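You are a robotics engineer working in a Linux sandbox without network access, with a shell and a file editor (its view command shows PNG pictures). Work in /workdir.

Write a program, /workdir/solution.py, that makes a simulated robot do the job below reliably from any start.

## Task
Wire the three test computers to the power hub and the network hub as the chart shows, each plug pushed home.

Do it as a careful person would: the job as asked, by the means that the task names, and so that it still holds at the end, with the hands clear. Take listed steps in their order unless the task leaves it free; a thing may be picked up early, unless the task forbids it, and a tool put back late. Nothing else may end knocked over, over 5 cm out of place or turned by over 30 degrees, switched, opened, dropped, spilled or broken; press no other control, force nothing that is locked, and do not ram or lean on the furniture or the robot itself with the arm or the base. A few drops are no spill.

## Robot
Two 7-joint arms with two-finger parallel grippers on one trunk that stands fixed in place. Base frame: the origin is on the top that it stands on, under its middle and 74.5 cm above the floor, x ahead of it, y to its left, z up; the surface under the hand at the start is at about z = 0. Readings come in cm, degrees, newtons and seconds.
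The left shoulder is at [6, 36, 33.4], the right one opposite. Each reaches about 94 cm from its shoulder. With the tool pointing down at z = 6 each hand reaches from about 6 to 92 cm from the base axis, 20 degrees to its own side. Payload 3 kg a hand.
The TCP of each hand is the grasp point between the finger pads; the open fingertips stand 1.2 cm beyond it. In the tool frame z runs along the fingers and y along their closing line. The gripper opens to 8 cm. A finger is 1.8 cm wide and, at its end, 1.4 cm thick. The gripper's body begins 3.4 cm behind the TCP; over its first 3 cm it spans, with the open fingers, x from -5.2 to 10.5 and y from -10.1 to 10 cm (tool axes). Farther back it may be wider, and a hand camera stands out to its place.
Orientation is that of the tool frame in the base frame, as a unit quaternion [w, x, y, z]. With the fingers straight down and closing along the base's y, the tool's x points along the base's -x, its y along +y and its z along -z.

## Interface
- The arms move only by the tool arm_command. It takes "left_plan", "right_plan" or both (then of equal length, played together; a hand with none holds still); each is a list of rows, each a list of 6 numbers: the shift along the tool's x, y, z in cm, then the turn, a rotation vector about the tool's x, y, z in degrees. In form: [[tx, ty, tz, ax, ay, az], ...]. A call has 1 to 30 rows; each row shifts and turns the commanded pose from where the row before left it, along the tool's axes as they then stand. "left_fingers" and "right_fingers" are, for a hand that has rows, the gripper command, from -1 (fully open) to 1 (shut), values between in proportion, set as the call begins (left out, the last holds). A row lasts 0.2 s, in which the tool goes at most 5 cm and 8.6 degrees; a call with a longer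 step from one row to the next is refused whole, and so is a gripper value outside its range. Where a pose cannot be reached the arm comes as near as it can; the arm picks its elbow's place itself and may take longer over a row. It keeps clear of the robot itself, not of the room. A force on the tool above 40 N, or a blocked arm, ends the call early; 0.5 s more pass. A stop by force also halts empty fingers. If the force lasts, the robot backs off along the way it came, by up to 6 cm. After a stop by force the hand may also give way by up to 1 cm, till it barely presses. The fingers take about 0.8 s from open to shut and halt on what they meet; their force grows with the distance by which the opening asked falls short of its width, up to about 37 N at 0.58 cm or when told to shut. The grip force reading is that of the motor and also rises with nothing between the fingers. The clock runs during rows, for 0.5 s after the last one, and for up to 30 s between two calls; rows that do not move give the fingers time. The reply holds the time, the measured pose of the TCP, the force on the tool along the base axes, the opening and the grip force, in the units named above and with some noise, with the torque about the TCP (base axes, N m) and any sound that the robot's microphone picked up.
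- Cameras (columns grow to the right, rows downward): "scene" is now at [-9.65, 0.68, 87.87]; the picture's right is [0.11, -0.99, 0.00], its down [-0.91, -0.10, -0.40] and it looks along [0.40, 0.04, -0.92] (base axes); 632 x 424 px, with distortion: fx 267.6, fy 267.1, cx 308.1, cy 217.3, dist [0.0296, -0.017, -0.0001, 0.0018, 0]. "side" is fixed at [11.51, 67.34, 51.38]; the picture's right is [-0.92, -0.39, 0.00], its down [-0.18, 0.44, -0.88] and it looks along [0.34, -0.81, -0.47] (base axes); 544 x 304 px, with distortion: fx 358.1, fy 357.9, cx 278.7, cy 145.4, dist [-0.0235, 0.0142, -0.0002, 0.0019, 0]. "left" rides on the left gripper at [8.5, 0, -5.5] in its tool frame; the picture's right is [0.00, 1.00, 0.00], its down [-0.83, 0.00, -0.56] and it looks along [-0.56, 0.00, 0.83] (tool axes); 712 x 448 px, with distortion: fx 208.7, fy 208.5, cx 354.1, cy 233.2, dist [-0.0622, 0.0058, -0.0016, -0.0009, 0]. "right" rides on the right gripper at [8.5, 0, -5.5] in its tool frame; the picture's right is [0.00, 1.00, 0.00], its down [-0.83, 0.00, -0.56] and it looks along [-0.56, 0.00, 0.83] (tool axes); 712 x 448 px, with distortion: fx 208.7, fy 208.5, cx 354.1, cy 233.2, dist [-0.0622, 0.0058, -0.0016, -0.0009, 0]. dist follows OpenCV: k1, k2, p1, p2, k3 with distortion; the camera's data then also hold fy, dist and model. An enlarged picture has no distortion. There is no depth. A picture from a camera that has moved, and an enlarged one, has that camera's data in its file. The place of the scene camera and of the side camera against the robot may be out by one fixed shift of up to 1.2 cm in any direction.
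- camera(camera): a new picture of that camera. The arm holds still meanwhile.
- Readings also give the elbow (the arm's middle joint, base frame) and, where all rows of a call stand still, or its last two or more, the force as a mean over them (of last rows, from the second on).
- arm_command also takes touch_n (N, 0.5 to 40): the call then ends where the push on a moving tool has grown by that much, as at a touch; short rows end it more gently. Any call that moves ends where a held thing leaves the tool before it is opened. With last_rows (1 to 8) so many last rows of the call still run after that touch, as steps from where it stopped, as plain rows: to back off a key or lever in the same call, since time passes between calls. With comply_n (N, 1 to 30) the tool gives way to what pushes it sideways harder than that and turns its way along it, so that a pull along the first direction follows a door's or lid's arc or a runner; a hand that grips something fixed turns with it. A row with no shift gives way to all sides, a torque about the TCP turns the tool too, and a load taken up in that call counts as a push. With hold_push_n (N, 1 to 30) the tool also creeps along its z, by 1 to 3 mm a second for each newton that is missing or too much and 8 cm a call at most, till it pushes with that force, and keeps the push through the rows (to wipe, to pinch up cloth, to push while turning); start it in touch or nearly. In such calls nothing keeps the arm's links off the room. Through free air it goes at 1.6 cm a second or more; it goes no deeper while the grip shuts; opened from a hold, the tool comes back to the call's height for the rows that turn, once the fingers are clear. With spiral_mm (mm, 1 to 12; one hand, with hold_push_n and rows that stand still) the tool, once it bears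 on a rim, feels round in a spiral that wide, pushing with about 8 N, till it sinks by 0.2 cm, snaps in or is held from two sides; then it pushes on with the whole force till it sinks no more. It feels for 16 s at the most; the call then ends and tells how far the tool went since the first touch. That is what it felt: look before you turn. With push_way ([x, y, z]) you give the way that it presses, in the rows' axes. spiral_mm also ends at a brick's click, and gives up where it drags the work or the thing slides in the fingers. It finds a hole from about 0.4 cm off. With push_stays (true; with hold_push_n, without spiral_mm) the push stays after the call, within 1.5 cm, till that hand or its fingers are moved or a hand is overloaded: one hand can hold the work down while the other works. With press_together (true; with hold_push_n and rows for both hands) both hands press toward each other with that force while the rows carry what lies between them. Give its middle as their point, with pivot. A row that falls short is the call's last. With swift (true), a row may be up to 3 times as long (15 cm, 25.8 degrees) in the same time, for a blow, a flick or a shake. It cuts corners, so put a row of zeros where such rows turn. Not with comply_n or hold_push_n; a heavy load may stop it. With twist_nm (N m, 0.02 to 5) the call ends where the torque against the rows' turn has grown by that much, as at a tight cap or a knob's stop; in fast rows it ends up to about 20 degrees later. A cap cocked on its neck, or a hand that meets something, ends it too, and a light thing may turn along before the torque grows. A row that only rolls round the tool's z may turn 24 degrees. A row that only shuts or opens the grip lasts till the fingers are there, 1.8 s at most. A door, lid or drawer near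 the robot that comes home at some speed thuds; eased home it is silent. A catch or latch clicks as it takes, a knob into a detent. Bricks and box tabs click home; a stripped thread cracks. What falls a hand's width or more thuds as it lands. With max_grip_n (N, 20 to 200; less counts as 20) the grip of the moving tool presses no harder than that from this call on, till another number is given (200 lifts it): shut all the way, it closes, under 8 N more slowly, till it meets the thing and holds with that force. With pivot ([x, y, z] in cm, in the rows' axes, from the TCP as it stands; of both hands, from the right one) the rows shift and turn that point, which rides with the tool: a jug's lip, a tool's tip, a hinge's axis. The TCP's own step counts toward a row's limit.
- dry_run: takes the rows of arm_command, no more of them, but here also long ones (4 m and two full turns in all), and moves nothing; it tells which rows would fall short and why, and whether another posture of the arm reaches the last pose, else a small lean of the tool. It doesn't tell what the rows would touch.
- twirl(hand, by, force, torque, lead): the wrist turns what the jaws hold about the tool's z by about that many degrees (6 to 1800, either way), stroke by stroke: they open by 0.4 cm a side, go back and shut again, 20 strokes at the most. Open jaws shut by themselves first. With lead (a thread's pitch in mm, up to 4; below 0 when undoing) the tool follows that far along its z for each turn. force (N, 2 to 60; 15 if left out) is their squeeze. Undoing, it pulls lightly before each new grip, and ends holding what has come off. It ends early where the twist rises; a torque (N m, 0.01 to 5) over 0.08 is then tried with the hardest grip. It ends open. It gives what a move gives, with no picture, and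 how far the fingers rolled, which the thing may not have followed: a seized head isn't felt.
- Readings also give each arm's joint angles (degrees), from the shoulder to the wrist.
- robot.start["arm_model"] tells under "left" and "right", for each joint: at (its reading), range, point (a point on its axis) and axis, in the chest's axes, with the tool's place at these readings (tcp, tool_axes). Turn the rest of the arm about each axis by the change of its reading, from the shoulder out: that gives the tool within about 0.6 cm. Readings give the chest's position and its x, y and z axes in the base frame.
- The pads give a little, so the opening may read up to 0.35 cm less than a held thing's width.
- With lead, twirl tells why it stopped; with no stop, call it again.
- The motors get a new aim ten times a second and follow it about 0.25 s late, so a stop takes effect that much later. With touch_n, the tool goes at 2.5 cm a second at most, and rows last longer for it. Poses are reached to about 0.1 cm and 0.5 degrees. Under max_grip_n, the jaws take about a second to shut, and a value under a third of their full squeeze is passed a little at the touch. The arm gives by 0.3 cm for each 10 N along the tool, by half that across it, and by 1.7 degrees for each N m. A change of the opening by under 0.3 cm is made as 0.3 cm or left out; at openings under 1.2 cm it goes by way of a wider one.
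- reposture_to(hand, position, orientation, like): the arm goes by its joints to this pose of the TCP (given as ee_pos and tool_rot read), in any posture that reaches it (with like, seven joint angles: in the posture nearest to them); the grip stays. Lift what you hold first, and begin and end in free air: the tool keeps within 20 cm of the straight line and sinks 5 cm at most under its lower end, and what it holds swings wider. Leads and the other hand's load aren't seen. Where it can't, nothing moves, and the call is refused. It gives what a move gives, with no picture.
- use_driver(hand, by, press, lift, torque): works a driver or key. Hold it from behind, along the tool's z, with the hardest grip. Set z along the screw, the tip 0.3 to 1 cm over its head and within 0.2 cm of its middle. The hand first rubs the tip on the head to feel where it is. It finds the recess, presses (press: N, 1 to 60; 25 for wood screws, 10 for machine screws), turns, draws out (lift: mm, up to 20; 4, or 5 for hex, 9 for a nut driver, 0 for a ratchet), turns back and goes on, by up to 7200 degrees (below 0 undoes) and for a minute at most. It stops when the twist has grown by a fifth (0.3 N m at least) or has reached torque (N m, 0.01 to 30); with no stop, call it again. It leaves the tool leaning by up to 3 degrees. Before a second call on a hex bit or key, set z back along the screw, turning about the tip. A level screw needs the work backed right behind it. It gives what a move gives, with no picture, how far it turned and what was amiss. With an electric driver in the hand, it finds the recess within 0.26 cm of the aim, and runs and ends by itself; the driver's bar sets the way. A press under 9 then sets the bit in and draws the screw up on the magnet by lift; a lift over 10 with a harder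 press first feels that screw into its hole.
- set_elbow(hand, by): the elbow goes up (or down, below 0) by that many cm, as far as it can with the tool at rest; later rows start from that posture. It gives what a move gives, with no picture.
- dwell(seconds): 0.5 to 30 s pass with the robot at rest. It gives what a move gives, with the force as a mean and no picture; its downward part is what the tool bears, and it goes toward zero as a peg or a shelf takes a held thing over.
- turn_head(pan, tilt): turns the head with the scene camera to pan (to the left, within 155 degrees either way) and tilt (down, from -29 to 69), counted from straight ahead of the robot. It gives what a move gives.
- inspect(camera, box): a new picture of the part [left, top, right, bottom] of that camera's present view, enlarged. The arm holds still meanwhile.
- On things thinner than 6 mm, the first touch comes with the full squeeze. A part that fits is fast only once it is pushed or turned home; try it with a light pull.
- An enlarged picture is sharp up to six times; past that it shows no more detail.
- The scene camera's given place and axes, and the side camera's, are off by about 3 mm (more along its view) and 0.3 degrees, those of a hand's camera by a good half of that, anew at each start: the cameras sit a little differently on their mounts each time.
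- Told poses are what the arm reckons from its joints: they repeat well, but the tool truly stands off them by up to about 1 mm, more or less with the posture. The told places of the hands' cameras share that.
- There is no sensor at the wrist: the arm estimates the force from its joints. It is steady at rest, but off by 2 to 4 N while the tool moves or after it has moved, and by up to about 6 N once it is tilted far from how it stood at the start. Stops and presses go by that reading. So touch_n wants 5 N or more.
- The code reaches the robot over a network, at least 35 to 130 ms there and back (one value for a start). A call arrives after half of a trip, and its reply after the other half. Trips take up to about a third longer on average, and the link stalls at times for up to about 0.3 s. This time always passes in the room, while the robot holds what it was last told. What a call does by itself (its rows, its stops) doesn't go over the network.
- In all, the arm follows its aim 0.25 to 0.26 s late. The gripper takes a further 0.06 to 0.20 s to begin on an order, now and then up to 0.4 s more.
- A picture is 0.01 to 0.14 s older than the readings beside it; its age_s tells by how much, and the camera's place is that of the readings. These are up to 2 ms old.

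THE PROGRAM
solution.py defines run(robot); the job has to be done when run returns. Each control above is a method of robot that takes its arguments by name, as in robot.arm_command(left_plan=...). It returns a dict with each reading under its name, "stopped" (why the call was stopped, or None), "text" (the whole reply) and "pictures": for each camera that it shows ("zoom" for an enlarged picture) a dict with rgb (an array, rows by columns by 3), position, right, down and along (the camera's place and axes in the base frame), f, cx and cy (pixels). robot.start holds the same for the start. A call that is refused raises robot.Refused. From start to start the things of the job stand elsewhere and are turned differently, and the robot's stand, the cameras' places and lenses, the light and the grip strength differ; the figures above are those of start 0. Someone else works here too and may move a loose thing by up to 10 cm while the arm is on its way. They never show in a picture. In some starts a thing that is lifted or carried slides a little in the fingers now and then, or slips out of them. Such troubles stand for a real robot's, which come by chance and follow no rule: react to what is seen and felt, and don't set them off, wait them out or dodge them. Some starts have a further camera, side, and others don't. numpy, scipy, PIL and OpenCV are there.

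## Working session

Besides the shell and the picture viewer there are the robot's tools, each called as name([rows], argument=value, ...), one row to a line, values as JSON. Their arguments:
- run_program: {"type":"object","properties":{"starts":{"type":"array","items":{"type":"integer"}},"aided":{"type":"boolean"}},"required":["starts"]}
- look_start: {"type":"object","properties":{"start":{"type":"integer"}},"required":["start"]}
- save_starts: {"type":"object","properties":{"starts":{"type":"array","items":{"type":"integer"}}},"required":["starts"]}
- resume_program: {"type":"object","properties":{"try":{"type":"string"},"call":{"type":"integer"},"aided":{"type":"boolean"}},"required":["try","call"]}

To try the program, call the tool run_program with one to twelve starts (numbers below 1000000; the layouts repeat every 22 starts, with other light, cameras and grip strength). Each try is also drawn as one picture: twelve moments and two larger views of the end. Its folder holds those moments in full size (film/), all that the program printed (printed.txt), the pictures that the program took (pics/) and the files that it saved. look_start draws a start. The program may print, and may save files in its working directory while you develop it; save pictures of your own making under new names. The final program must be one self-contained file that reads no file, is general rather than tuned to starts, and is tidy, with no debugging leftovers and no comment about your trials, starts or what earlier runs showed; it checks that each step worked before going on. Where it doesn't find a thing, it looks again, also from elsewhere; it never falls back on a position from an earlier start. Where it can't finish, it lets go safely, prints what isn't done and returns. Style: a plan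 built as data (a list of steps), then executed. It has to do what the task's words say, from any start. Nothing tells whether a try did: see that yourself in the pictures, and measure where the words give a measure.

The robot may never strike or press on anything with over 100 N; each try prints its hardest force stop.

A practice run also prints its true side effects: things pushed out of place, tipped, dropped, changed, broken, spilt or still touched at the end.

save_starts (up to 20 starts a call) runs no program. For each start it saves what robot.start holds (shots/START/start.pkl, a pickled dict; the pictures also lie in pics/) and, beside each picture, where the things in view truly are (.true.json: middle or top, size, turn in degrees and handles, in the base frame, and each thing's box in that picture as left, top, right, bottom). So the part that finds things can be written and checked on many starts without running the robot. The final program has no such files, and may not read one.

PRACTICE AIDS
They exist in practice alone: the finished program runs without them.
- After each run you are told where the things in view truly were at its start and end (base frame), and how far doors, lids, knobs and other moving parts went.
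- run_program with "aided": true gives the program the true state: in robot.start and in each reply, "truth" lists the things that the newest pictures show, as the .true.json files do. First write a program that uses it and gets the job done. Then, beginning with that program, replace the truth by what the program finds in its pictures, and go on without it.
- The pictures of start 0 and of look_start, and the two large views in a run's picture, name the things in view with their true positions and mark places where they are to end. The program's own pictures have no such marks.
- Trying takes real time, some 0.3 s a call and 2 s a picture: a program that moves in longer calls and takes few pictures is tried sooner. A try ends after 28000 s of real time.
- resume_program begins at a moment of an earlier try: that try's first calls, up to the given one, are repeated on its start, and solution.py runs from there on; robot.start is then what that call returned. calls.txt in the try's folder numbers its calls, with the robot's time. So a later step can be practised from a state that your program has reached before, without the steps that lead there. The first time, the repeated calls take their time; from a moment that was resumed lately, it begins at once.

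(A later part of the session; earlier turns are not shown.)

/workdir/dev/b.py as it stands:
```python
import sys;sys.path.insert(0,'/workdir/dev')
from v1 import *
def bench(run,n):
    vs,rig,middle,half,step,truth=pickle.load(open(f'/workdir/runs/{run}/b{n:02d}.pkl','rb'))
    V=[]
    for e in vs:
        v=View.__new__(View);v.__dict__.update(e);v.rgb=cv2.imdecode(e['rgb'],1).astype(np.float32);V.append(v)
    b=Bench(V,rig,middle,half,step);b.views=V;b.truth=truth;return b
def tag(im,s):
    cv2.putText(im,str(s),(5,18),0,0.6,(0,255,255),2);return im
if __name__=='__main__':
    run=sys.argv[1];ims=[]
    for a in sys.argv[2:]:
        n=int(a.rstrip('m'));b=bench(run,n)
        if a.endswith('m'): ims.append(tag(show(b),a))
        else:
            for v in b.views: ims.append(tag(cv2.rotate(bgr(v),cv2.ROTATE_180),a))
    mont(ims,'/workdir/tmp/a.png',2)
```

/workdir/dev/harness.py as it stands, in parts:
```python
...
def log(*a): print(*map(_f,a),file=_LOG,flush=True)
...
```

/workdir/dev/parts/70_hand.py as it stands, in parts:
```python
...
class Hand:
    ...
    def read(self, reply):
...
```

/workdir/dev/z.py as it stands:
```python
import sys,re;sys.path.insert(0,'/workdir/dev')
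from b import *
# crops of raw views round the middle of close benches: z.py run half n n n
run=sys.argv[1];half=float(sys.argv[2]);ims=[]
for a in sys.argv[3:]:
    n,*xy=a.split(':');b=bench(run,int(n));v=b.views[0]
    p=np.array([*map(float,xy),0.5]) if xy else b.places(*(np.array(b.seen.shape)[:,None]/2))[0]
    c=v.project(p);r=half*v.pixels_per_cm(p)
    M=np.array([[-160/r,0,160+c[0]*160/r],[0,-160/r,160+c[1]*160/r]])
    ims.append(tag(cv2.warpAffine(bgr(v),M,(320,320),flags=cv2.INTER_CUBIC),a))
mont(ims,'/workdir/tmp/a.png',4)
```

View /workdir/tmp/a1.png

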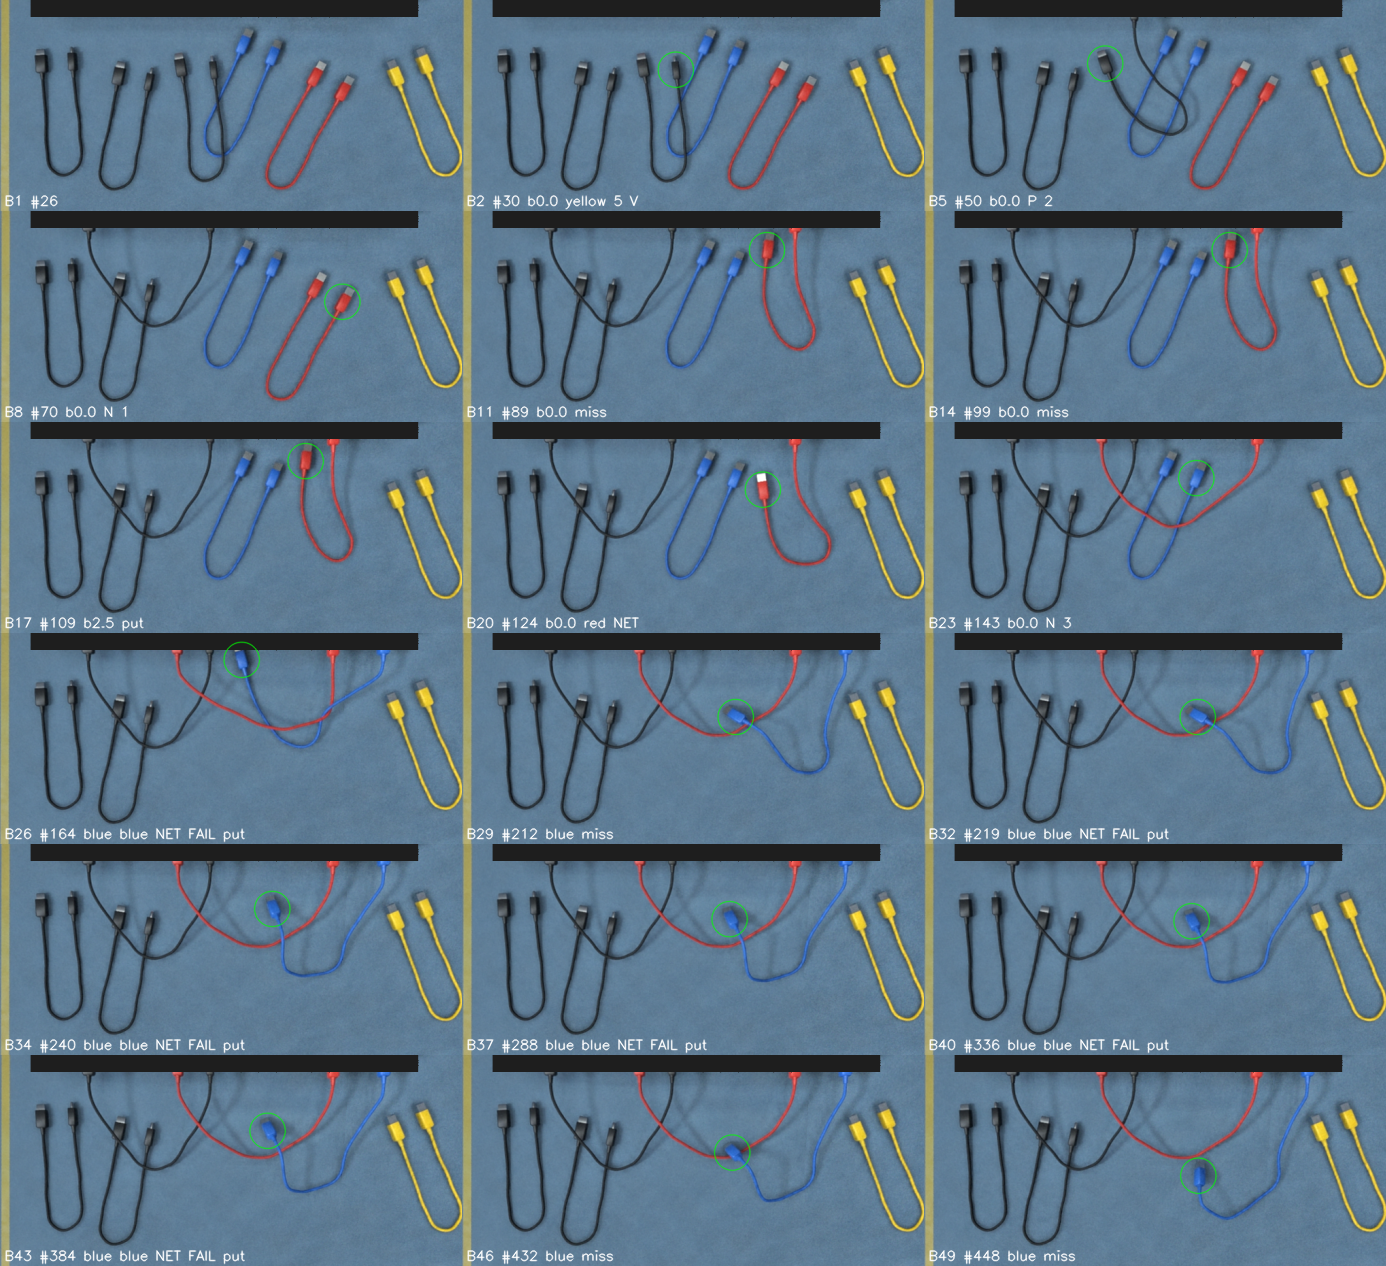

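View /workdir/tmp/a.png

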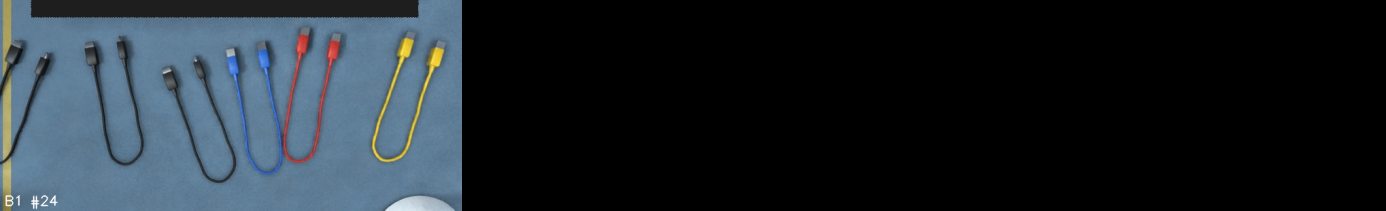

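```bash
cd /workdir; python - <<'E'
import re
L=open('runs/015_start6/log.txt').read().split('\n')
S=[]
for l in L:
    m=re.search(r'#(\d+) loose_leads B(\d+)',l)
    if m and (not S or S[-1][0]!=m[2]): S.append([m[2],''])
    m=re.search('push_in (.*) -> True',l)
    if m: S[-1][1]=m[1]
print([(i,s) for i,s in enumerate(S) if s[1]])
E
python dev/q.py 015_start6 19 12 2>/dev/null; cat dev/m.py; python dev/m.py 2>&1 | tail -30
```

```text
[(1, ['02', 'yellow 5 V']), (2, ['05', 'POWER 2']), (3, ['08', 'NETWORK 1']), (7, ['20', 'red NET']), (8, ['23', 'NETWORK 3']), (18, ['52', 'POWER 3']), (19, ['55', 'blue 5 V']), (20, ['58', 'red 5 V']), (21, ['61', 'POWER 1']), (22, ['64', 'yellow NET']), (23, ['67', 'NETWORK 2'])]
97
import re,glob,sys,numpy as np
sys.path.insert(0,'/workdir/dev')
SY={'POWER 1':21.6,'POWER 2':18.2,'POWER 3':14.8,'red 5 V':9.8,'red NET':6.2,'yellow 5 V':1.8,'yellow NET':-1.8,'blue 5 V':-6.2,'blue NET':-9.8,'NETWORK 1':-14.8,'NETWORK 2':-18.2,'NETWORK 3':-21.6}
PL=r'<(\w+) (\w+) \[\s*([-\d.]+)\s+([-\d.]+)\s*\] y(\S+) s(\S+) w([\d.]+)( @[^>]+)?>'
def moves(pats):
  out=[]
  for pat in pats:
    for d in sorted(glob.glob(f'/workdir/runs/{pat}*')):
        try: L=open(d+'/log.txt').read().split('\n')
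        except: continue
        leads=ch=pend=None;rig=None
        for l in L:
            m=re.search(r'measure_sockets.* -> True \[\s*(\S+)\s+(\S+)',l)
            if m: rig=np.array([float(m[1]),float(m[2])])
            if 'loose_leads' in l and rig is not None:
                P=[(np.array([float(m[2]),float(m[3])])-rig,float(m[4]),m[7].strip(' @'),m[0]) for m in re.findall(PL,l)]
                leads=list(zip(P[::2],P[1::2]))
                if pend:
                    for a,b in leads:
                        if b[2]==pend[2]: out.append((d.split('/')[-1],*pend,a))
                    pend=None
            m=re.search(r'(?:chosen|look_closely -> \(B\d+) '+PL,l)
            if m and rig is not None: ch=np.array([float(m[3]),float(m[4])])-rig
            m=re.search(r'push_in (.*) -> True',l)
            if m and leads and ch is not None:
                for a,b in leads:
                    for A,B in ((a,b),(b,a)):
                        if np.linalg.norm(A[0]-ch)<1 and not A[2] and not B[2]: pend=(A,B,m[1])
  return out
if __name__=='__main__':
  rows=[]
  for d,A,B,s,N in moves(sys.argv[1:]):
    sg=np.sign(A[0][1]-B[0][1])
    rows.append(((SY[s]-B[0][1])*sg,'%-11s %-6s A d%4.1f y%3.0f | B d%4.1f yaw%4.0f gap %5.1f -> adv %4.1f out %4.1f yaw %4.0f'%(d,A[3],-A[0][0],-A[1]*sg,-B[0][0],-B[1]*sg,(SY[s]-B[0][1])*sg,N[0][0]-B[0][0],-(N[0][1]-B[0][1])*sg,-N[1]*sg)))
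  for _,r in sorted(rows): print(r)
```

View /workdir/tmp/a.png

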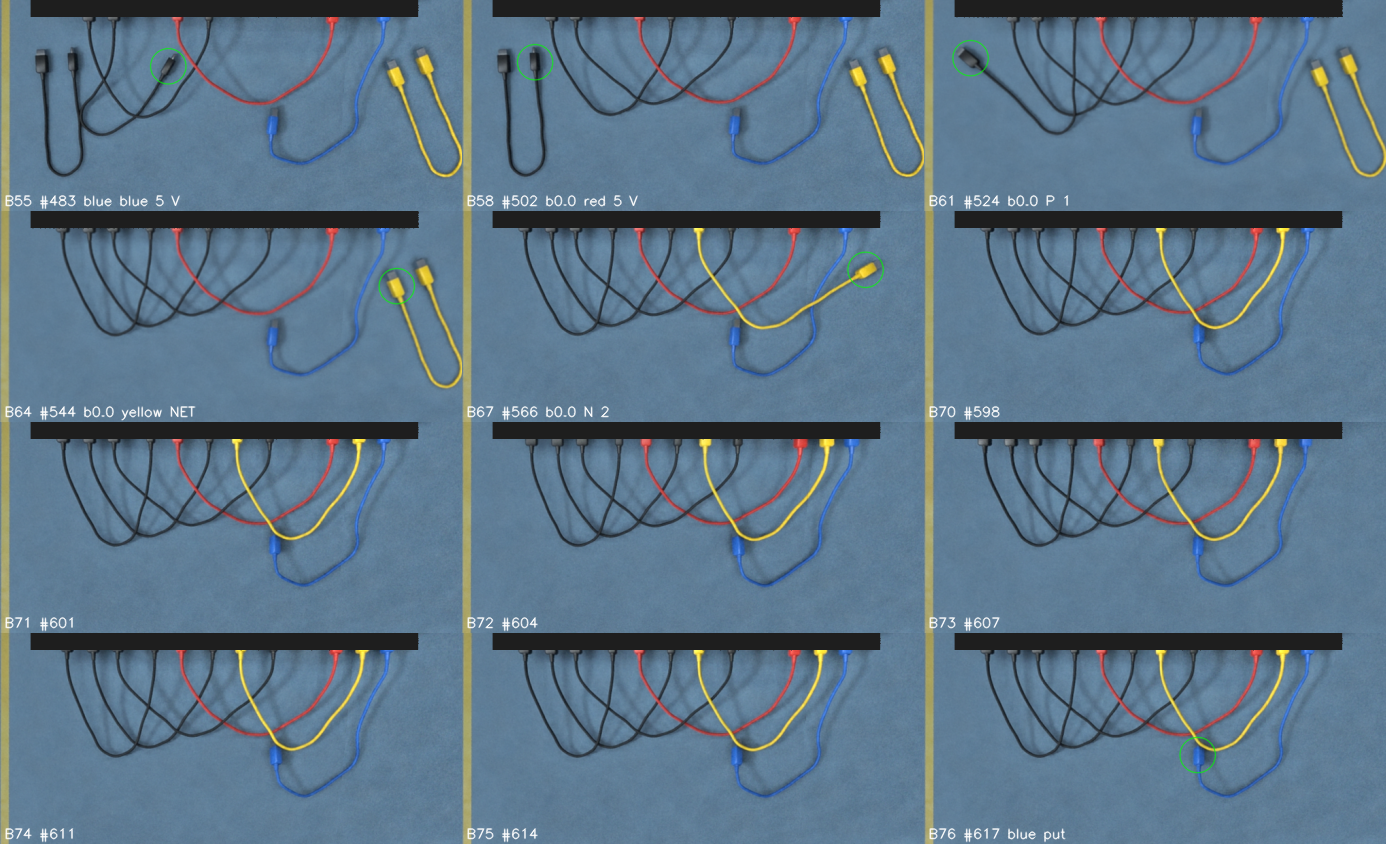

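```bash
cd /workdir; sed -i 's/measure_sockets.\* -> True/(?:measure_sockets|calibrate).* -> True/' dev/m.py; python dev/m.py 009 01 2>&1 | tail -50; sed -n 1,60p runs/018_start28/log.txt | cut -c1-200
```

```text
013_start0  yellow A d 6.5 y  1 | B d 6.9 yaw   1 gap  -2.3 -> adv  2.9 out -0.4 yaw  -52
018_start28 red    A d12.0 y-29 | B d 9.9 yaw -29 gap   1.4 -> adv  5.7 out  1.3 yaw   -8
015_start6  red    A d12.0 y-29 | B d 9.9 yaw -29 gap   1.5 -> adv  5.7 out  1.3 yaw   -8
013_start0  red    A d 7.6 y 10 | B d 8.5 yaw  10 gap   2.8 -> adv  1.9 out  2.1 yaw   22
012_start0  red    A d 7.6 y 10 | B d 8.5 yaw  10 gap   2.8 -> adv  2.0 out  2.0 yaw   23
012_start0  black  A d 8.2 y -6 | B d 9.3 yaw -10 gap   3.1 -> adv  4.4 out  1.7 yaw    2
013_start4  red    A d11.7 y-11 | B d11.3 yaw  -6 gap   3.2 -> adv  3.8 out  2.5 yaw   23
013_start2  red    A d 5.9 y-12 | B d 5.0 yaw -12 gap   3.4 -> adv  0.1 out -0.1 yaw   -7
015_start6  black  A d10.0 y 12 | B d10.6 yaw  10 gap   3.7 -> adv  2.3 out  2.8 yaw   29
013_start6  black  A d 9.9 y 10 | B d10.7 yaw  10 gap   3.7 -> adv  2.2 out  2.3 yaw   36
012_start0  black  A d 6.1 y -1 | B d 6.4 yaw  -3 gap   4.3 -> adv  1.2 out  0.2 yaw   11
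013_start0  black  A d 6.1 y -1 | B d 6.5 yaw  -2 gap   4.4 -> adv  1.1 out  0.2 yaw   12
018_start28 black  A d 8.9 y  7 | B d 8.6 yaw  10 gap   4.5 -> adv  0.5 out  0.1 yaw   20
015_start6  black  A d 8.8 y  7 | B d 8.5 yaw  10 gap   4.5 -> adv  0.5 out  0.0 yaw   21
013_start6  black  A d 8.8 y 11 | B d 8.6 yaw  10 gap   4.6 -> adv  1.8 out  1.1 yaw   24
012_start0  yellow A d15.2 y  2 | B d12.6 yaw  -2 gap   6.0 -> adv  1.1 out  1.0 yaw   27
013_start2  black  A d 8.9 y 20 | B d10.5 yaw  21 gap   6.2 -> adv  1.0 out  0.2 yaw   44
013_start2  black  A d 6.9 y-11 | B d 6.0 yaw -12 gap   6.5 -> adv  0.3 out -0.4 yaw   13
013_start2  yellow A d 6.6 y-46 | B d 7.9 yaw  39 gap   8.6 -> adv  0.1 out  0.4 yaw   40
012_start0  black  A d 9.0 y-16 | B d 7.6 yaw -18 gap  16.7 -> adv  1.3 out -0.9 yaw   46
013_start0  black  A d 9.1 y-17 | B d 7.7 yaw -18 gap  16.9 -> adv  1.5 out -0.9 yaw   45
015_start6  black  A d 7.6 y  6 | B d 7.8 yaw   4 gap  17.0 -> adv  0.7 out -0.4 yaw   49
013_start6  black  A d 7.7 y  5 | B d 7.9 yaw   5 gap  17.1 -> adv  0.9 out -0.6 yaw   50
013_start4  blue   A d11.1 y -5 | B d10.7 yaw  -5 gap  18.8 -> adv  1.4 out -1.1 yaw   55
013_start6  blue   A d 6.9 y-22 | B d 5.3 yaw -23 gap  18.9 -> adv  1.0 out -1.5 yaw   41
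018_start28 blue   A d 6.9 y-22 | B d 5.3 yaw -25 gap  19.0 -> adv  2.7 out  0.2 yaw   19
015_start6  blue   A d 6.8 y-22 | B d 5.2 yaw -25 gap  19.0 -> adv  2.7 out  0.0 yaw   15
012_start0  blue   A d 8.2 y-10 | B d 7.2 yaw -12 gap  19.7 -> adv  1.1 out -1.4 yaw   50
013_start0  blue   A d 8.2 y-13 | B d 7.3 yaw -16 gap  19.8 -> adv  5.0 out  2.2 yaw   45
013_start4  black  A d 7.6 y -5 | B d 6.9 yaw  -8 gap  19.9 -> adv -2.4 out -40.4 yaw   93
013_start2  blue   A d 7.3 y 11 | B d 8.3 yaw  12 gap  20.3 -> adv  5.6 out  3.2 yaw   60
013_start0  black  A d 9.2 y 10 | B d 8.2 yaw   5 gap  21.4 -> adv  4.6 out  2.5 yaw   61
013_start6  red    A d 9.9 y 29 | B d12.1 yaw  29 gap  23.5 -> adv  3.5 out  4.7 yaw   82
013_start4  black  A d 3.9 y  0 | B d 4.2 yaw  -3 gap  23.8 -> adv  0.5 out -2.6 yaw   53
013_start4  yellow A d 7.3 y-12 | B d 6.2 yaw -12 gap  27.0 -> adv -0.2 out -2.7 yaw   50
015_start6  yellow A d 9.9 y-21 | B d 8.1 yaw -21 gap  27.7 -> adv  0.8 out -3.0 yaw   59
013_start6  yellow A d 9.6 y-16 | B d 8.0 yaw -20 gap  27.7 -> adv  1.0 out -5.8 yaw   64
013_start2  black  A d 8.5 y-20 | B d 6.3 yaw -19 gap  37.0 -> adv -5.9 out -10.4 yaw   84
  #9 calibrate right -> True [45.5  -7.01  4.12  0.02] [0.18 0.13 0.01]
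  #19 calibrate left -> True [45.42 -6.92  4.09  0.1 ] [-0.41  0.18  0.25]
  #21 check_seats -> 0
  #24 loose_leads B01 red -> ((<red patch [ 35.5 -20.3] y-28 s1.00 w1.40> <red patch [ 33.4 -24.4] y-29 s1.00 w1.37>))
  #24 loose_leads B01 yellow -> ((<yellow patch [ 35.7 -32.3] y21 s0.95 w1.39> <yellow patch [ 37.5 -36.5] y21 s0.93 w1.41>))
  #24 loose_leads B01 blue -> ((<blue patch [40.1 -9.7] y-23 s1.00 w1.52> <blue patch [ 38.5 -14. ] y-22 s1.00 w1.50>))
  #24 loose_leads B01 black -> ((<black flat [36.8 -0.6] y11 s0.94 w1.45> <black round [36.5 -5.4] y7 s0.91 w0.97>) (<black round [35.5  8.5] y-10 s0.92 w1.32> <black round [34.7  4.1] y-10 s0.94 w0.8
  #24 plan_wiring -> ((POWER 2-yellow 5 V [36.67 -3.02]) (red NET-NETWORK 1 [ 34.49 -22.33]) (blue NET-NETWORK 3 [ 39.32 -11.87]) (POWER 3-blue 5 V [35.08  6.29]) (POWER 1-red 5 V [37.45 17.55]) (yell
  #27 loose_leads B02 black -> ((<black flat [36.8 -0.6] y10 s0.92 w1.45> <black round [36.5 -5.4] y7 s0.90 w0.97>) (<black round [35.5  8.5] y-10 s0.93 w1.32> <black round [34.7  4.1] y-10 s0.93 w0.9
  #27 choose_grasp B02 L -> G([36.3 -5.4  1.4] y7 p4 r-0 o1.9 b0.0 direct c0.2)
  #29 look_closely -> (B03 <black round [36.6 -5.4] y7 s1.00 w1.04>)
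  #29 choose_grasp B03 L -> G([36.4 -5.4  1.4] y7 p4 r-0 o1.9 b0.0 direct c0.2)
  #29 chosen <black round [36.6 -5.4] y7 s1.00 w1.04> G([36.4 -5.4  1.4] y7 p4 r-0 o1.9 b0.0 direct c0.2) yellow 5 V left
  #31 still_there B04 -> True
  #34 pick_up -> True 1.02 0.19
      grip 5 [ 0.22 -1.03  4.  ] [0. 0. 0.]
      heard#42 snap [43.99 -5.17  5.26]
  #45 push_in yellow 5 V -> True
  #48 loose_leads B06 black -> ((<black round [35.5  8.6] y-10 s0.91 w1.32> <black round [34.7  4.1] y-10 s0.93 w0.95>) (<black flat [37.3 -0.5] y20 s0.94 w1.47> <black round [45.  -4.9] y0 s1.00 w0.0
  #48 choose_grasp B06 L -> G([37.  -0.6  1.5] y20 p12 r-0 o2.4 b0.0 direct c0.2)
  #50 look_closely -> (B07 <black flat [37.5 -0.6] y20 s0.91 w1.59>)
  #50 choose_grasp B07 L -> G([37.1 -0.7  1.5] y20 p12 r-0 o2.4 b0.0 direct c0.2)
  #50 chosen <black flat [37.5 -0.6] y20 s0.91 w1.59> G([37.1 -0.7  1.5] y20 p12 r-0 o2.4 b0.0 direct c0.2) POWER 2 left
  #52 still_there B08 -> True
  #55 pick_up -> True 1.51 0.01
      regrip 9 [ 0.35 -1.03 12.  ] [ 0.14 -0.26 -4.12]
      heard#63 snap [43.86 11.24  5.4 ]
  #66 push_in POWER 2 -> True
  #66 connect POWER 2-yellow 5 V -> True t=108 cpu=18 

  #69 loose_leads B10 red -> ((<red patch [ 33.4 -24.3] y-29 s1.00 w1.31> <red patch [ 35.5 -20.3] y-29 s1.00 w1.39>))
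  #69 choose_grasp B10 L -> G([ 33.2 -24.2   1.4] y-29 p4 r0 o2.2 b0.0 direct c0.0)
  #71 look_closely -> (B11 <red patch [ 33.4 -24.3] y-27 s1.00 w1.44>)
  #71 choose_grasp B11 L -> G([ 33.3 -24.2   1.4] y-27 p4 r0 o2.3 b0.0 direct c0.0)
  #71 chosen <red patch [ 33.4 -24.3] y-27 s1.00 w1.44> G([ 33.3 -24.2   1.4] y-27 p4 r0 o2.3 b0.0 direct c0.0) NETWORK 1 left
  #73 still_there B12 -> True
  #76 pick_up -> True 1.32 0.04
      grip 13 [ 0.22 -0.82  4.  ] [0. 0. 0.]
      heard#84 snap [ 44.   -21.79   5.  ]
  #87 push_in NETWORK 1 -> True
  #90 loose_leads B14 red -> ((<red patch [ 41.2 -19. ] y-8 s0.92 w1.38> <red patch [ 45.1 -23. ] y0 s1.00 w0.00 @NETWORK 1>))
  #90 choose_grasp B14 L -> G([ 38.4 -18.6   1.5] y-8 p12 r0 o1.5 b2.5 c4.3)
  #90 choose_grasp B14 R -> G([ 37.7 -18.5   1.4] y-19 p4 r0 o1.6 b3.3 c4.6)
  #92 look_closely -> (B15 <red patch [ 41.2 -19. ] y-7 s0.92 w1.39>)
  #92 choose_grasp B15 L -> G([ 38.4 -18.7   1.5] y-7 p12 r0 o1.5 b2.5 c4.3)
  #92 chosen <red patch [ 41.2 -19. ] y-7 s0.92 w1.39> G([ 38.4 -18.7   1.5] y-7 p12 r0 o1.5 b2.5 c4.3) red NET left
  #94 still_there B16 -> True
  #97 pick_up -> True 0.36 -0.08
  #102 put_down P([ 32.6 -18.9   1.5] y0 p12 r0) 7.40 ->
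  #105 loose_leads B17 red -> ((<red patch [ 36.8 -18. ] y13 s1.00 w1.36> <red patch [ 45.1 -23. ] y0 s1.00 w0.00 @NETWORK 1>))
  #105 choose_grasp B17 L -> G([ 36.5 -18.    1.5] y13 p12 r-0 o2.2 b0.0 direct c0.2)
  #107 look_closely -> (B18 <red patch [ 36.9 -17.9] y13 s1.00 w1.50>)
  #107 choose_grasp B18 L -> G([ 36.6 -18.    1.5] y13 p12 r-0 o2.3 b0.0 direct c0.2)
  #107 chosen <red patch [ 36.9 -17.9] y13 s1.00 w1.50> G([ 36.6 -18.    1.5] y13 p12 r-0 o2.3 b0.0 direct c0.2) red NET left
  #109 still_there B19 -> True
  #114 pick_up -> False 2.32 5.86
  #118 loose_leads B20 red -> ((<red patch [ 36.8 -17.8] y14 s1.00 w1.36> <red patch [ 45. -23.] y0 s1.00 w0.00 @NETWORK 1>))
  #118 choose_grasp B20 L -> G([ 36.5 -17.9   1.5] y14 p12 r-0 o2.2 b0.0 direct c2.7)
  #118 choose_grasp B20 R -> G([ 35.9 -18.    1.4] y14 p4 r-0 o2.2 b0.7 direct c2.9)
  #120 look_closely -> (B21 <red patch [ 36.9 -17.8] y15 s1.00 w1.50>)
```

```bash
cd /workdir; ls runs/018_start28 | head -80 | tr '\n' ' '; echo; sed -n 108,118p runs/018_start28/calls.txt | cut -c1-400; sed -n 160,171p runs/018_start28/calls.txt | cut -c1-300; ls runs/018_start28/pics | head
```

```text
b01.pkl b02.pkl b03.pkl b04.pkl b06.pkl b07.pkl b08.pkl b10.pkl b11.pkl b12.pkl b14.pkl b15.pkl b16.pkl b17.pkl b18.pkl b19.pkl b20.pkl b21.pkl b22.pkl b24.pkl b25.pkl b26.pkl b28.pkl b29.pkl b30.pkl b31.pkl b32.pkl b33.pkl b34.pkl b35.pkl b36.pkl b38.pkl b39.pkl b40.pkl b41.pkl b42.pkl b43.pkl b44.pkl b45.pkl b46.pkl b47.pkl b48.pkl b49.pkl b50.pkl b51.pkl b52.pkl b53.pkl b54.pkl calls.txt film film.png g05.pkl g09.pkl g13.pkl g23.pkl g27.pkl g37.pkl log.txt pics printed.txt solution.py 
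108 179.2 s arm_command
109 179.4 s inspect
110 180.8 s arm_command
111 184.1 s arm_command
112 185.7 s arm_command
113 187.3 s arm_command
114 189.1 s arm_command
115 192.1 s arm_command
116 193.9 s reposture_to
117 194.0 s inspect
118 194.1 s inspect
160 264.6 s inspect
161 269.4 s arm_command
162 269.6 s inspect
163 272.9 s arm_command
164 273.0 s inspect
165 274.3 s arm_command
166 277.5 s arm_command
167 279.4 s arm_command
168 281.6 s arm_command
169 283.4 s arm_command
170 286.6 s arm_command
171 286.7 s inspect
000_left.json
000_left.png
000_right.json
000_right.png
000_scene.json
000_scene.png
000_side.json
000_side.png
006_zoom.json
006_zoom.png
```

```bash
cd /workdir; python dev/z.py 018_start28 4 18 19 29 30 35 36 39 40 48 49 51 52
```

```text
(no output)
```

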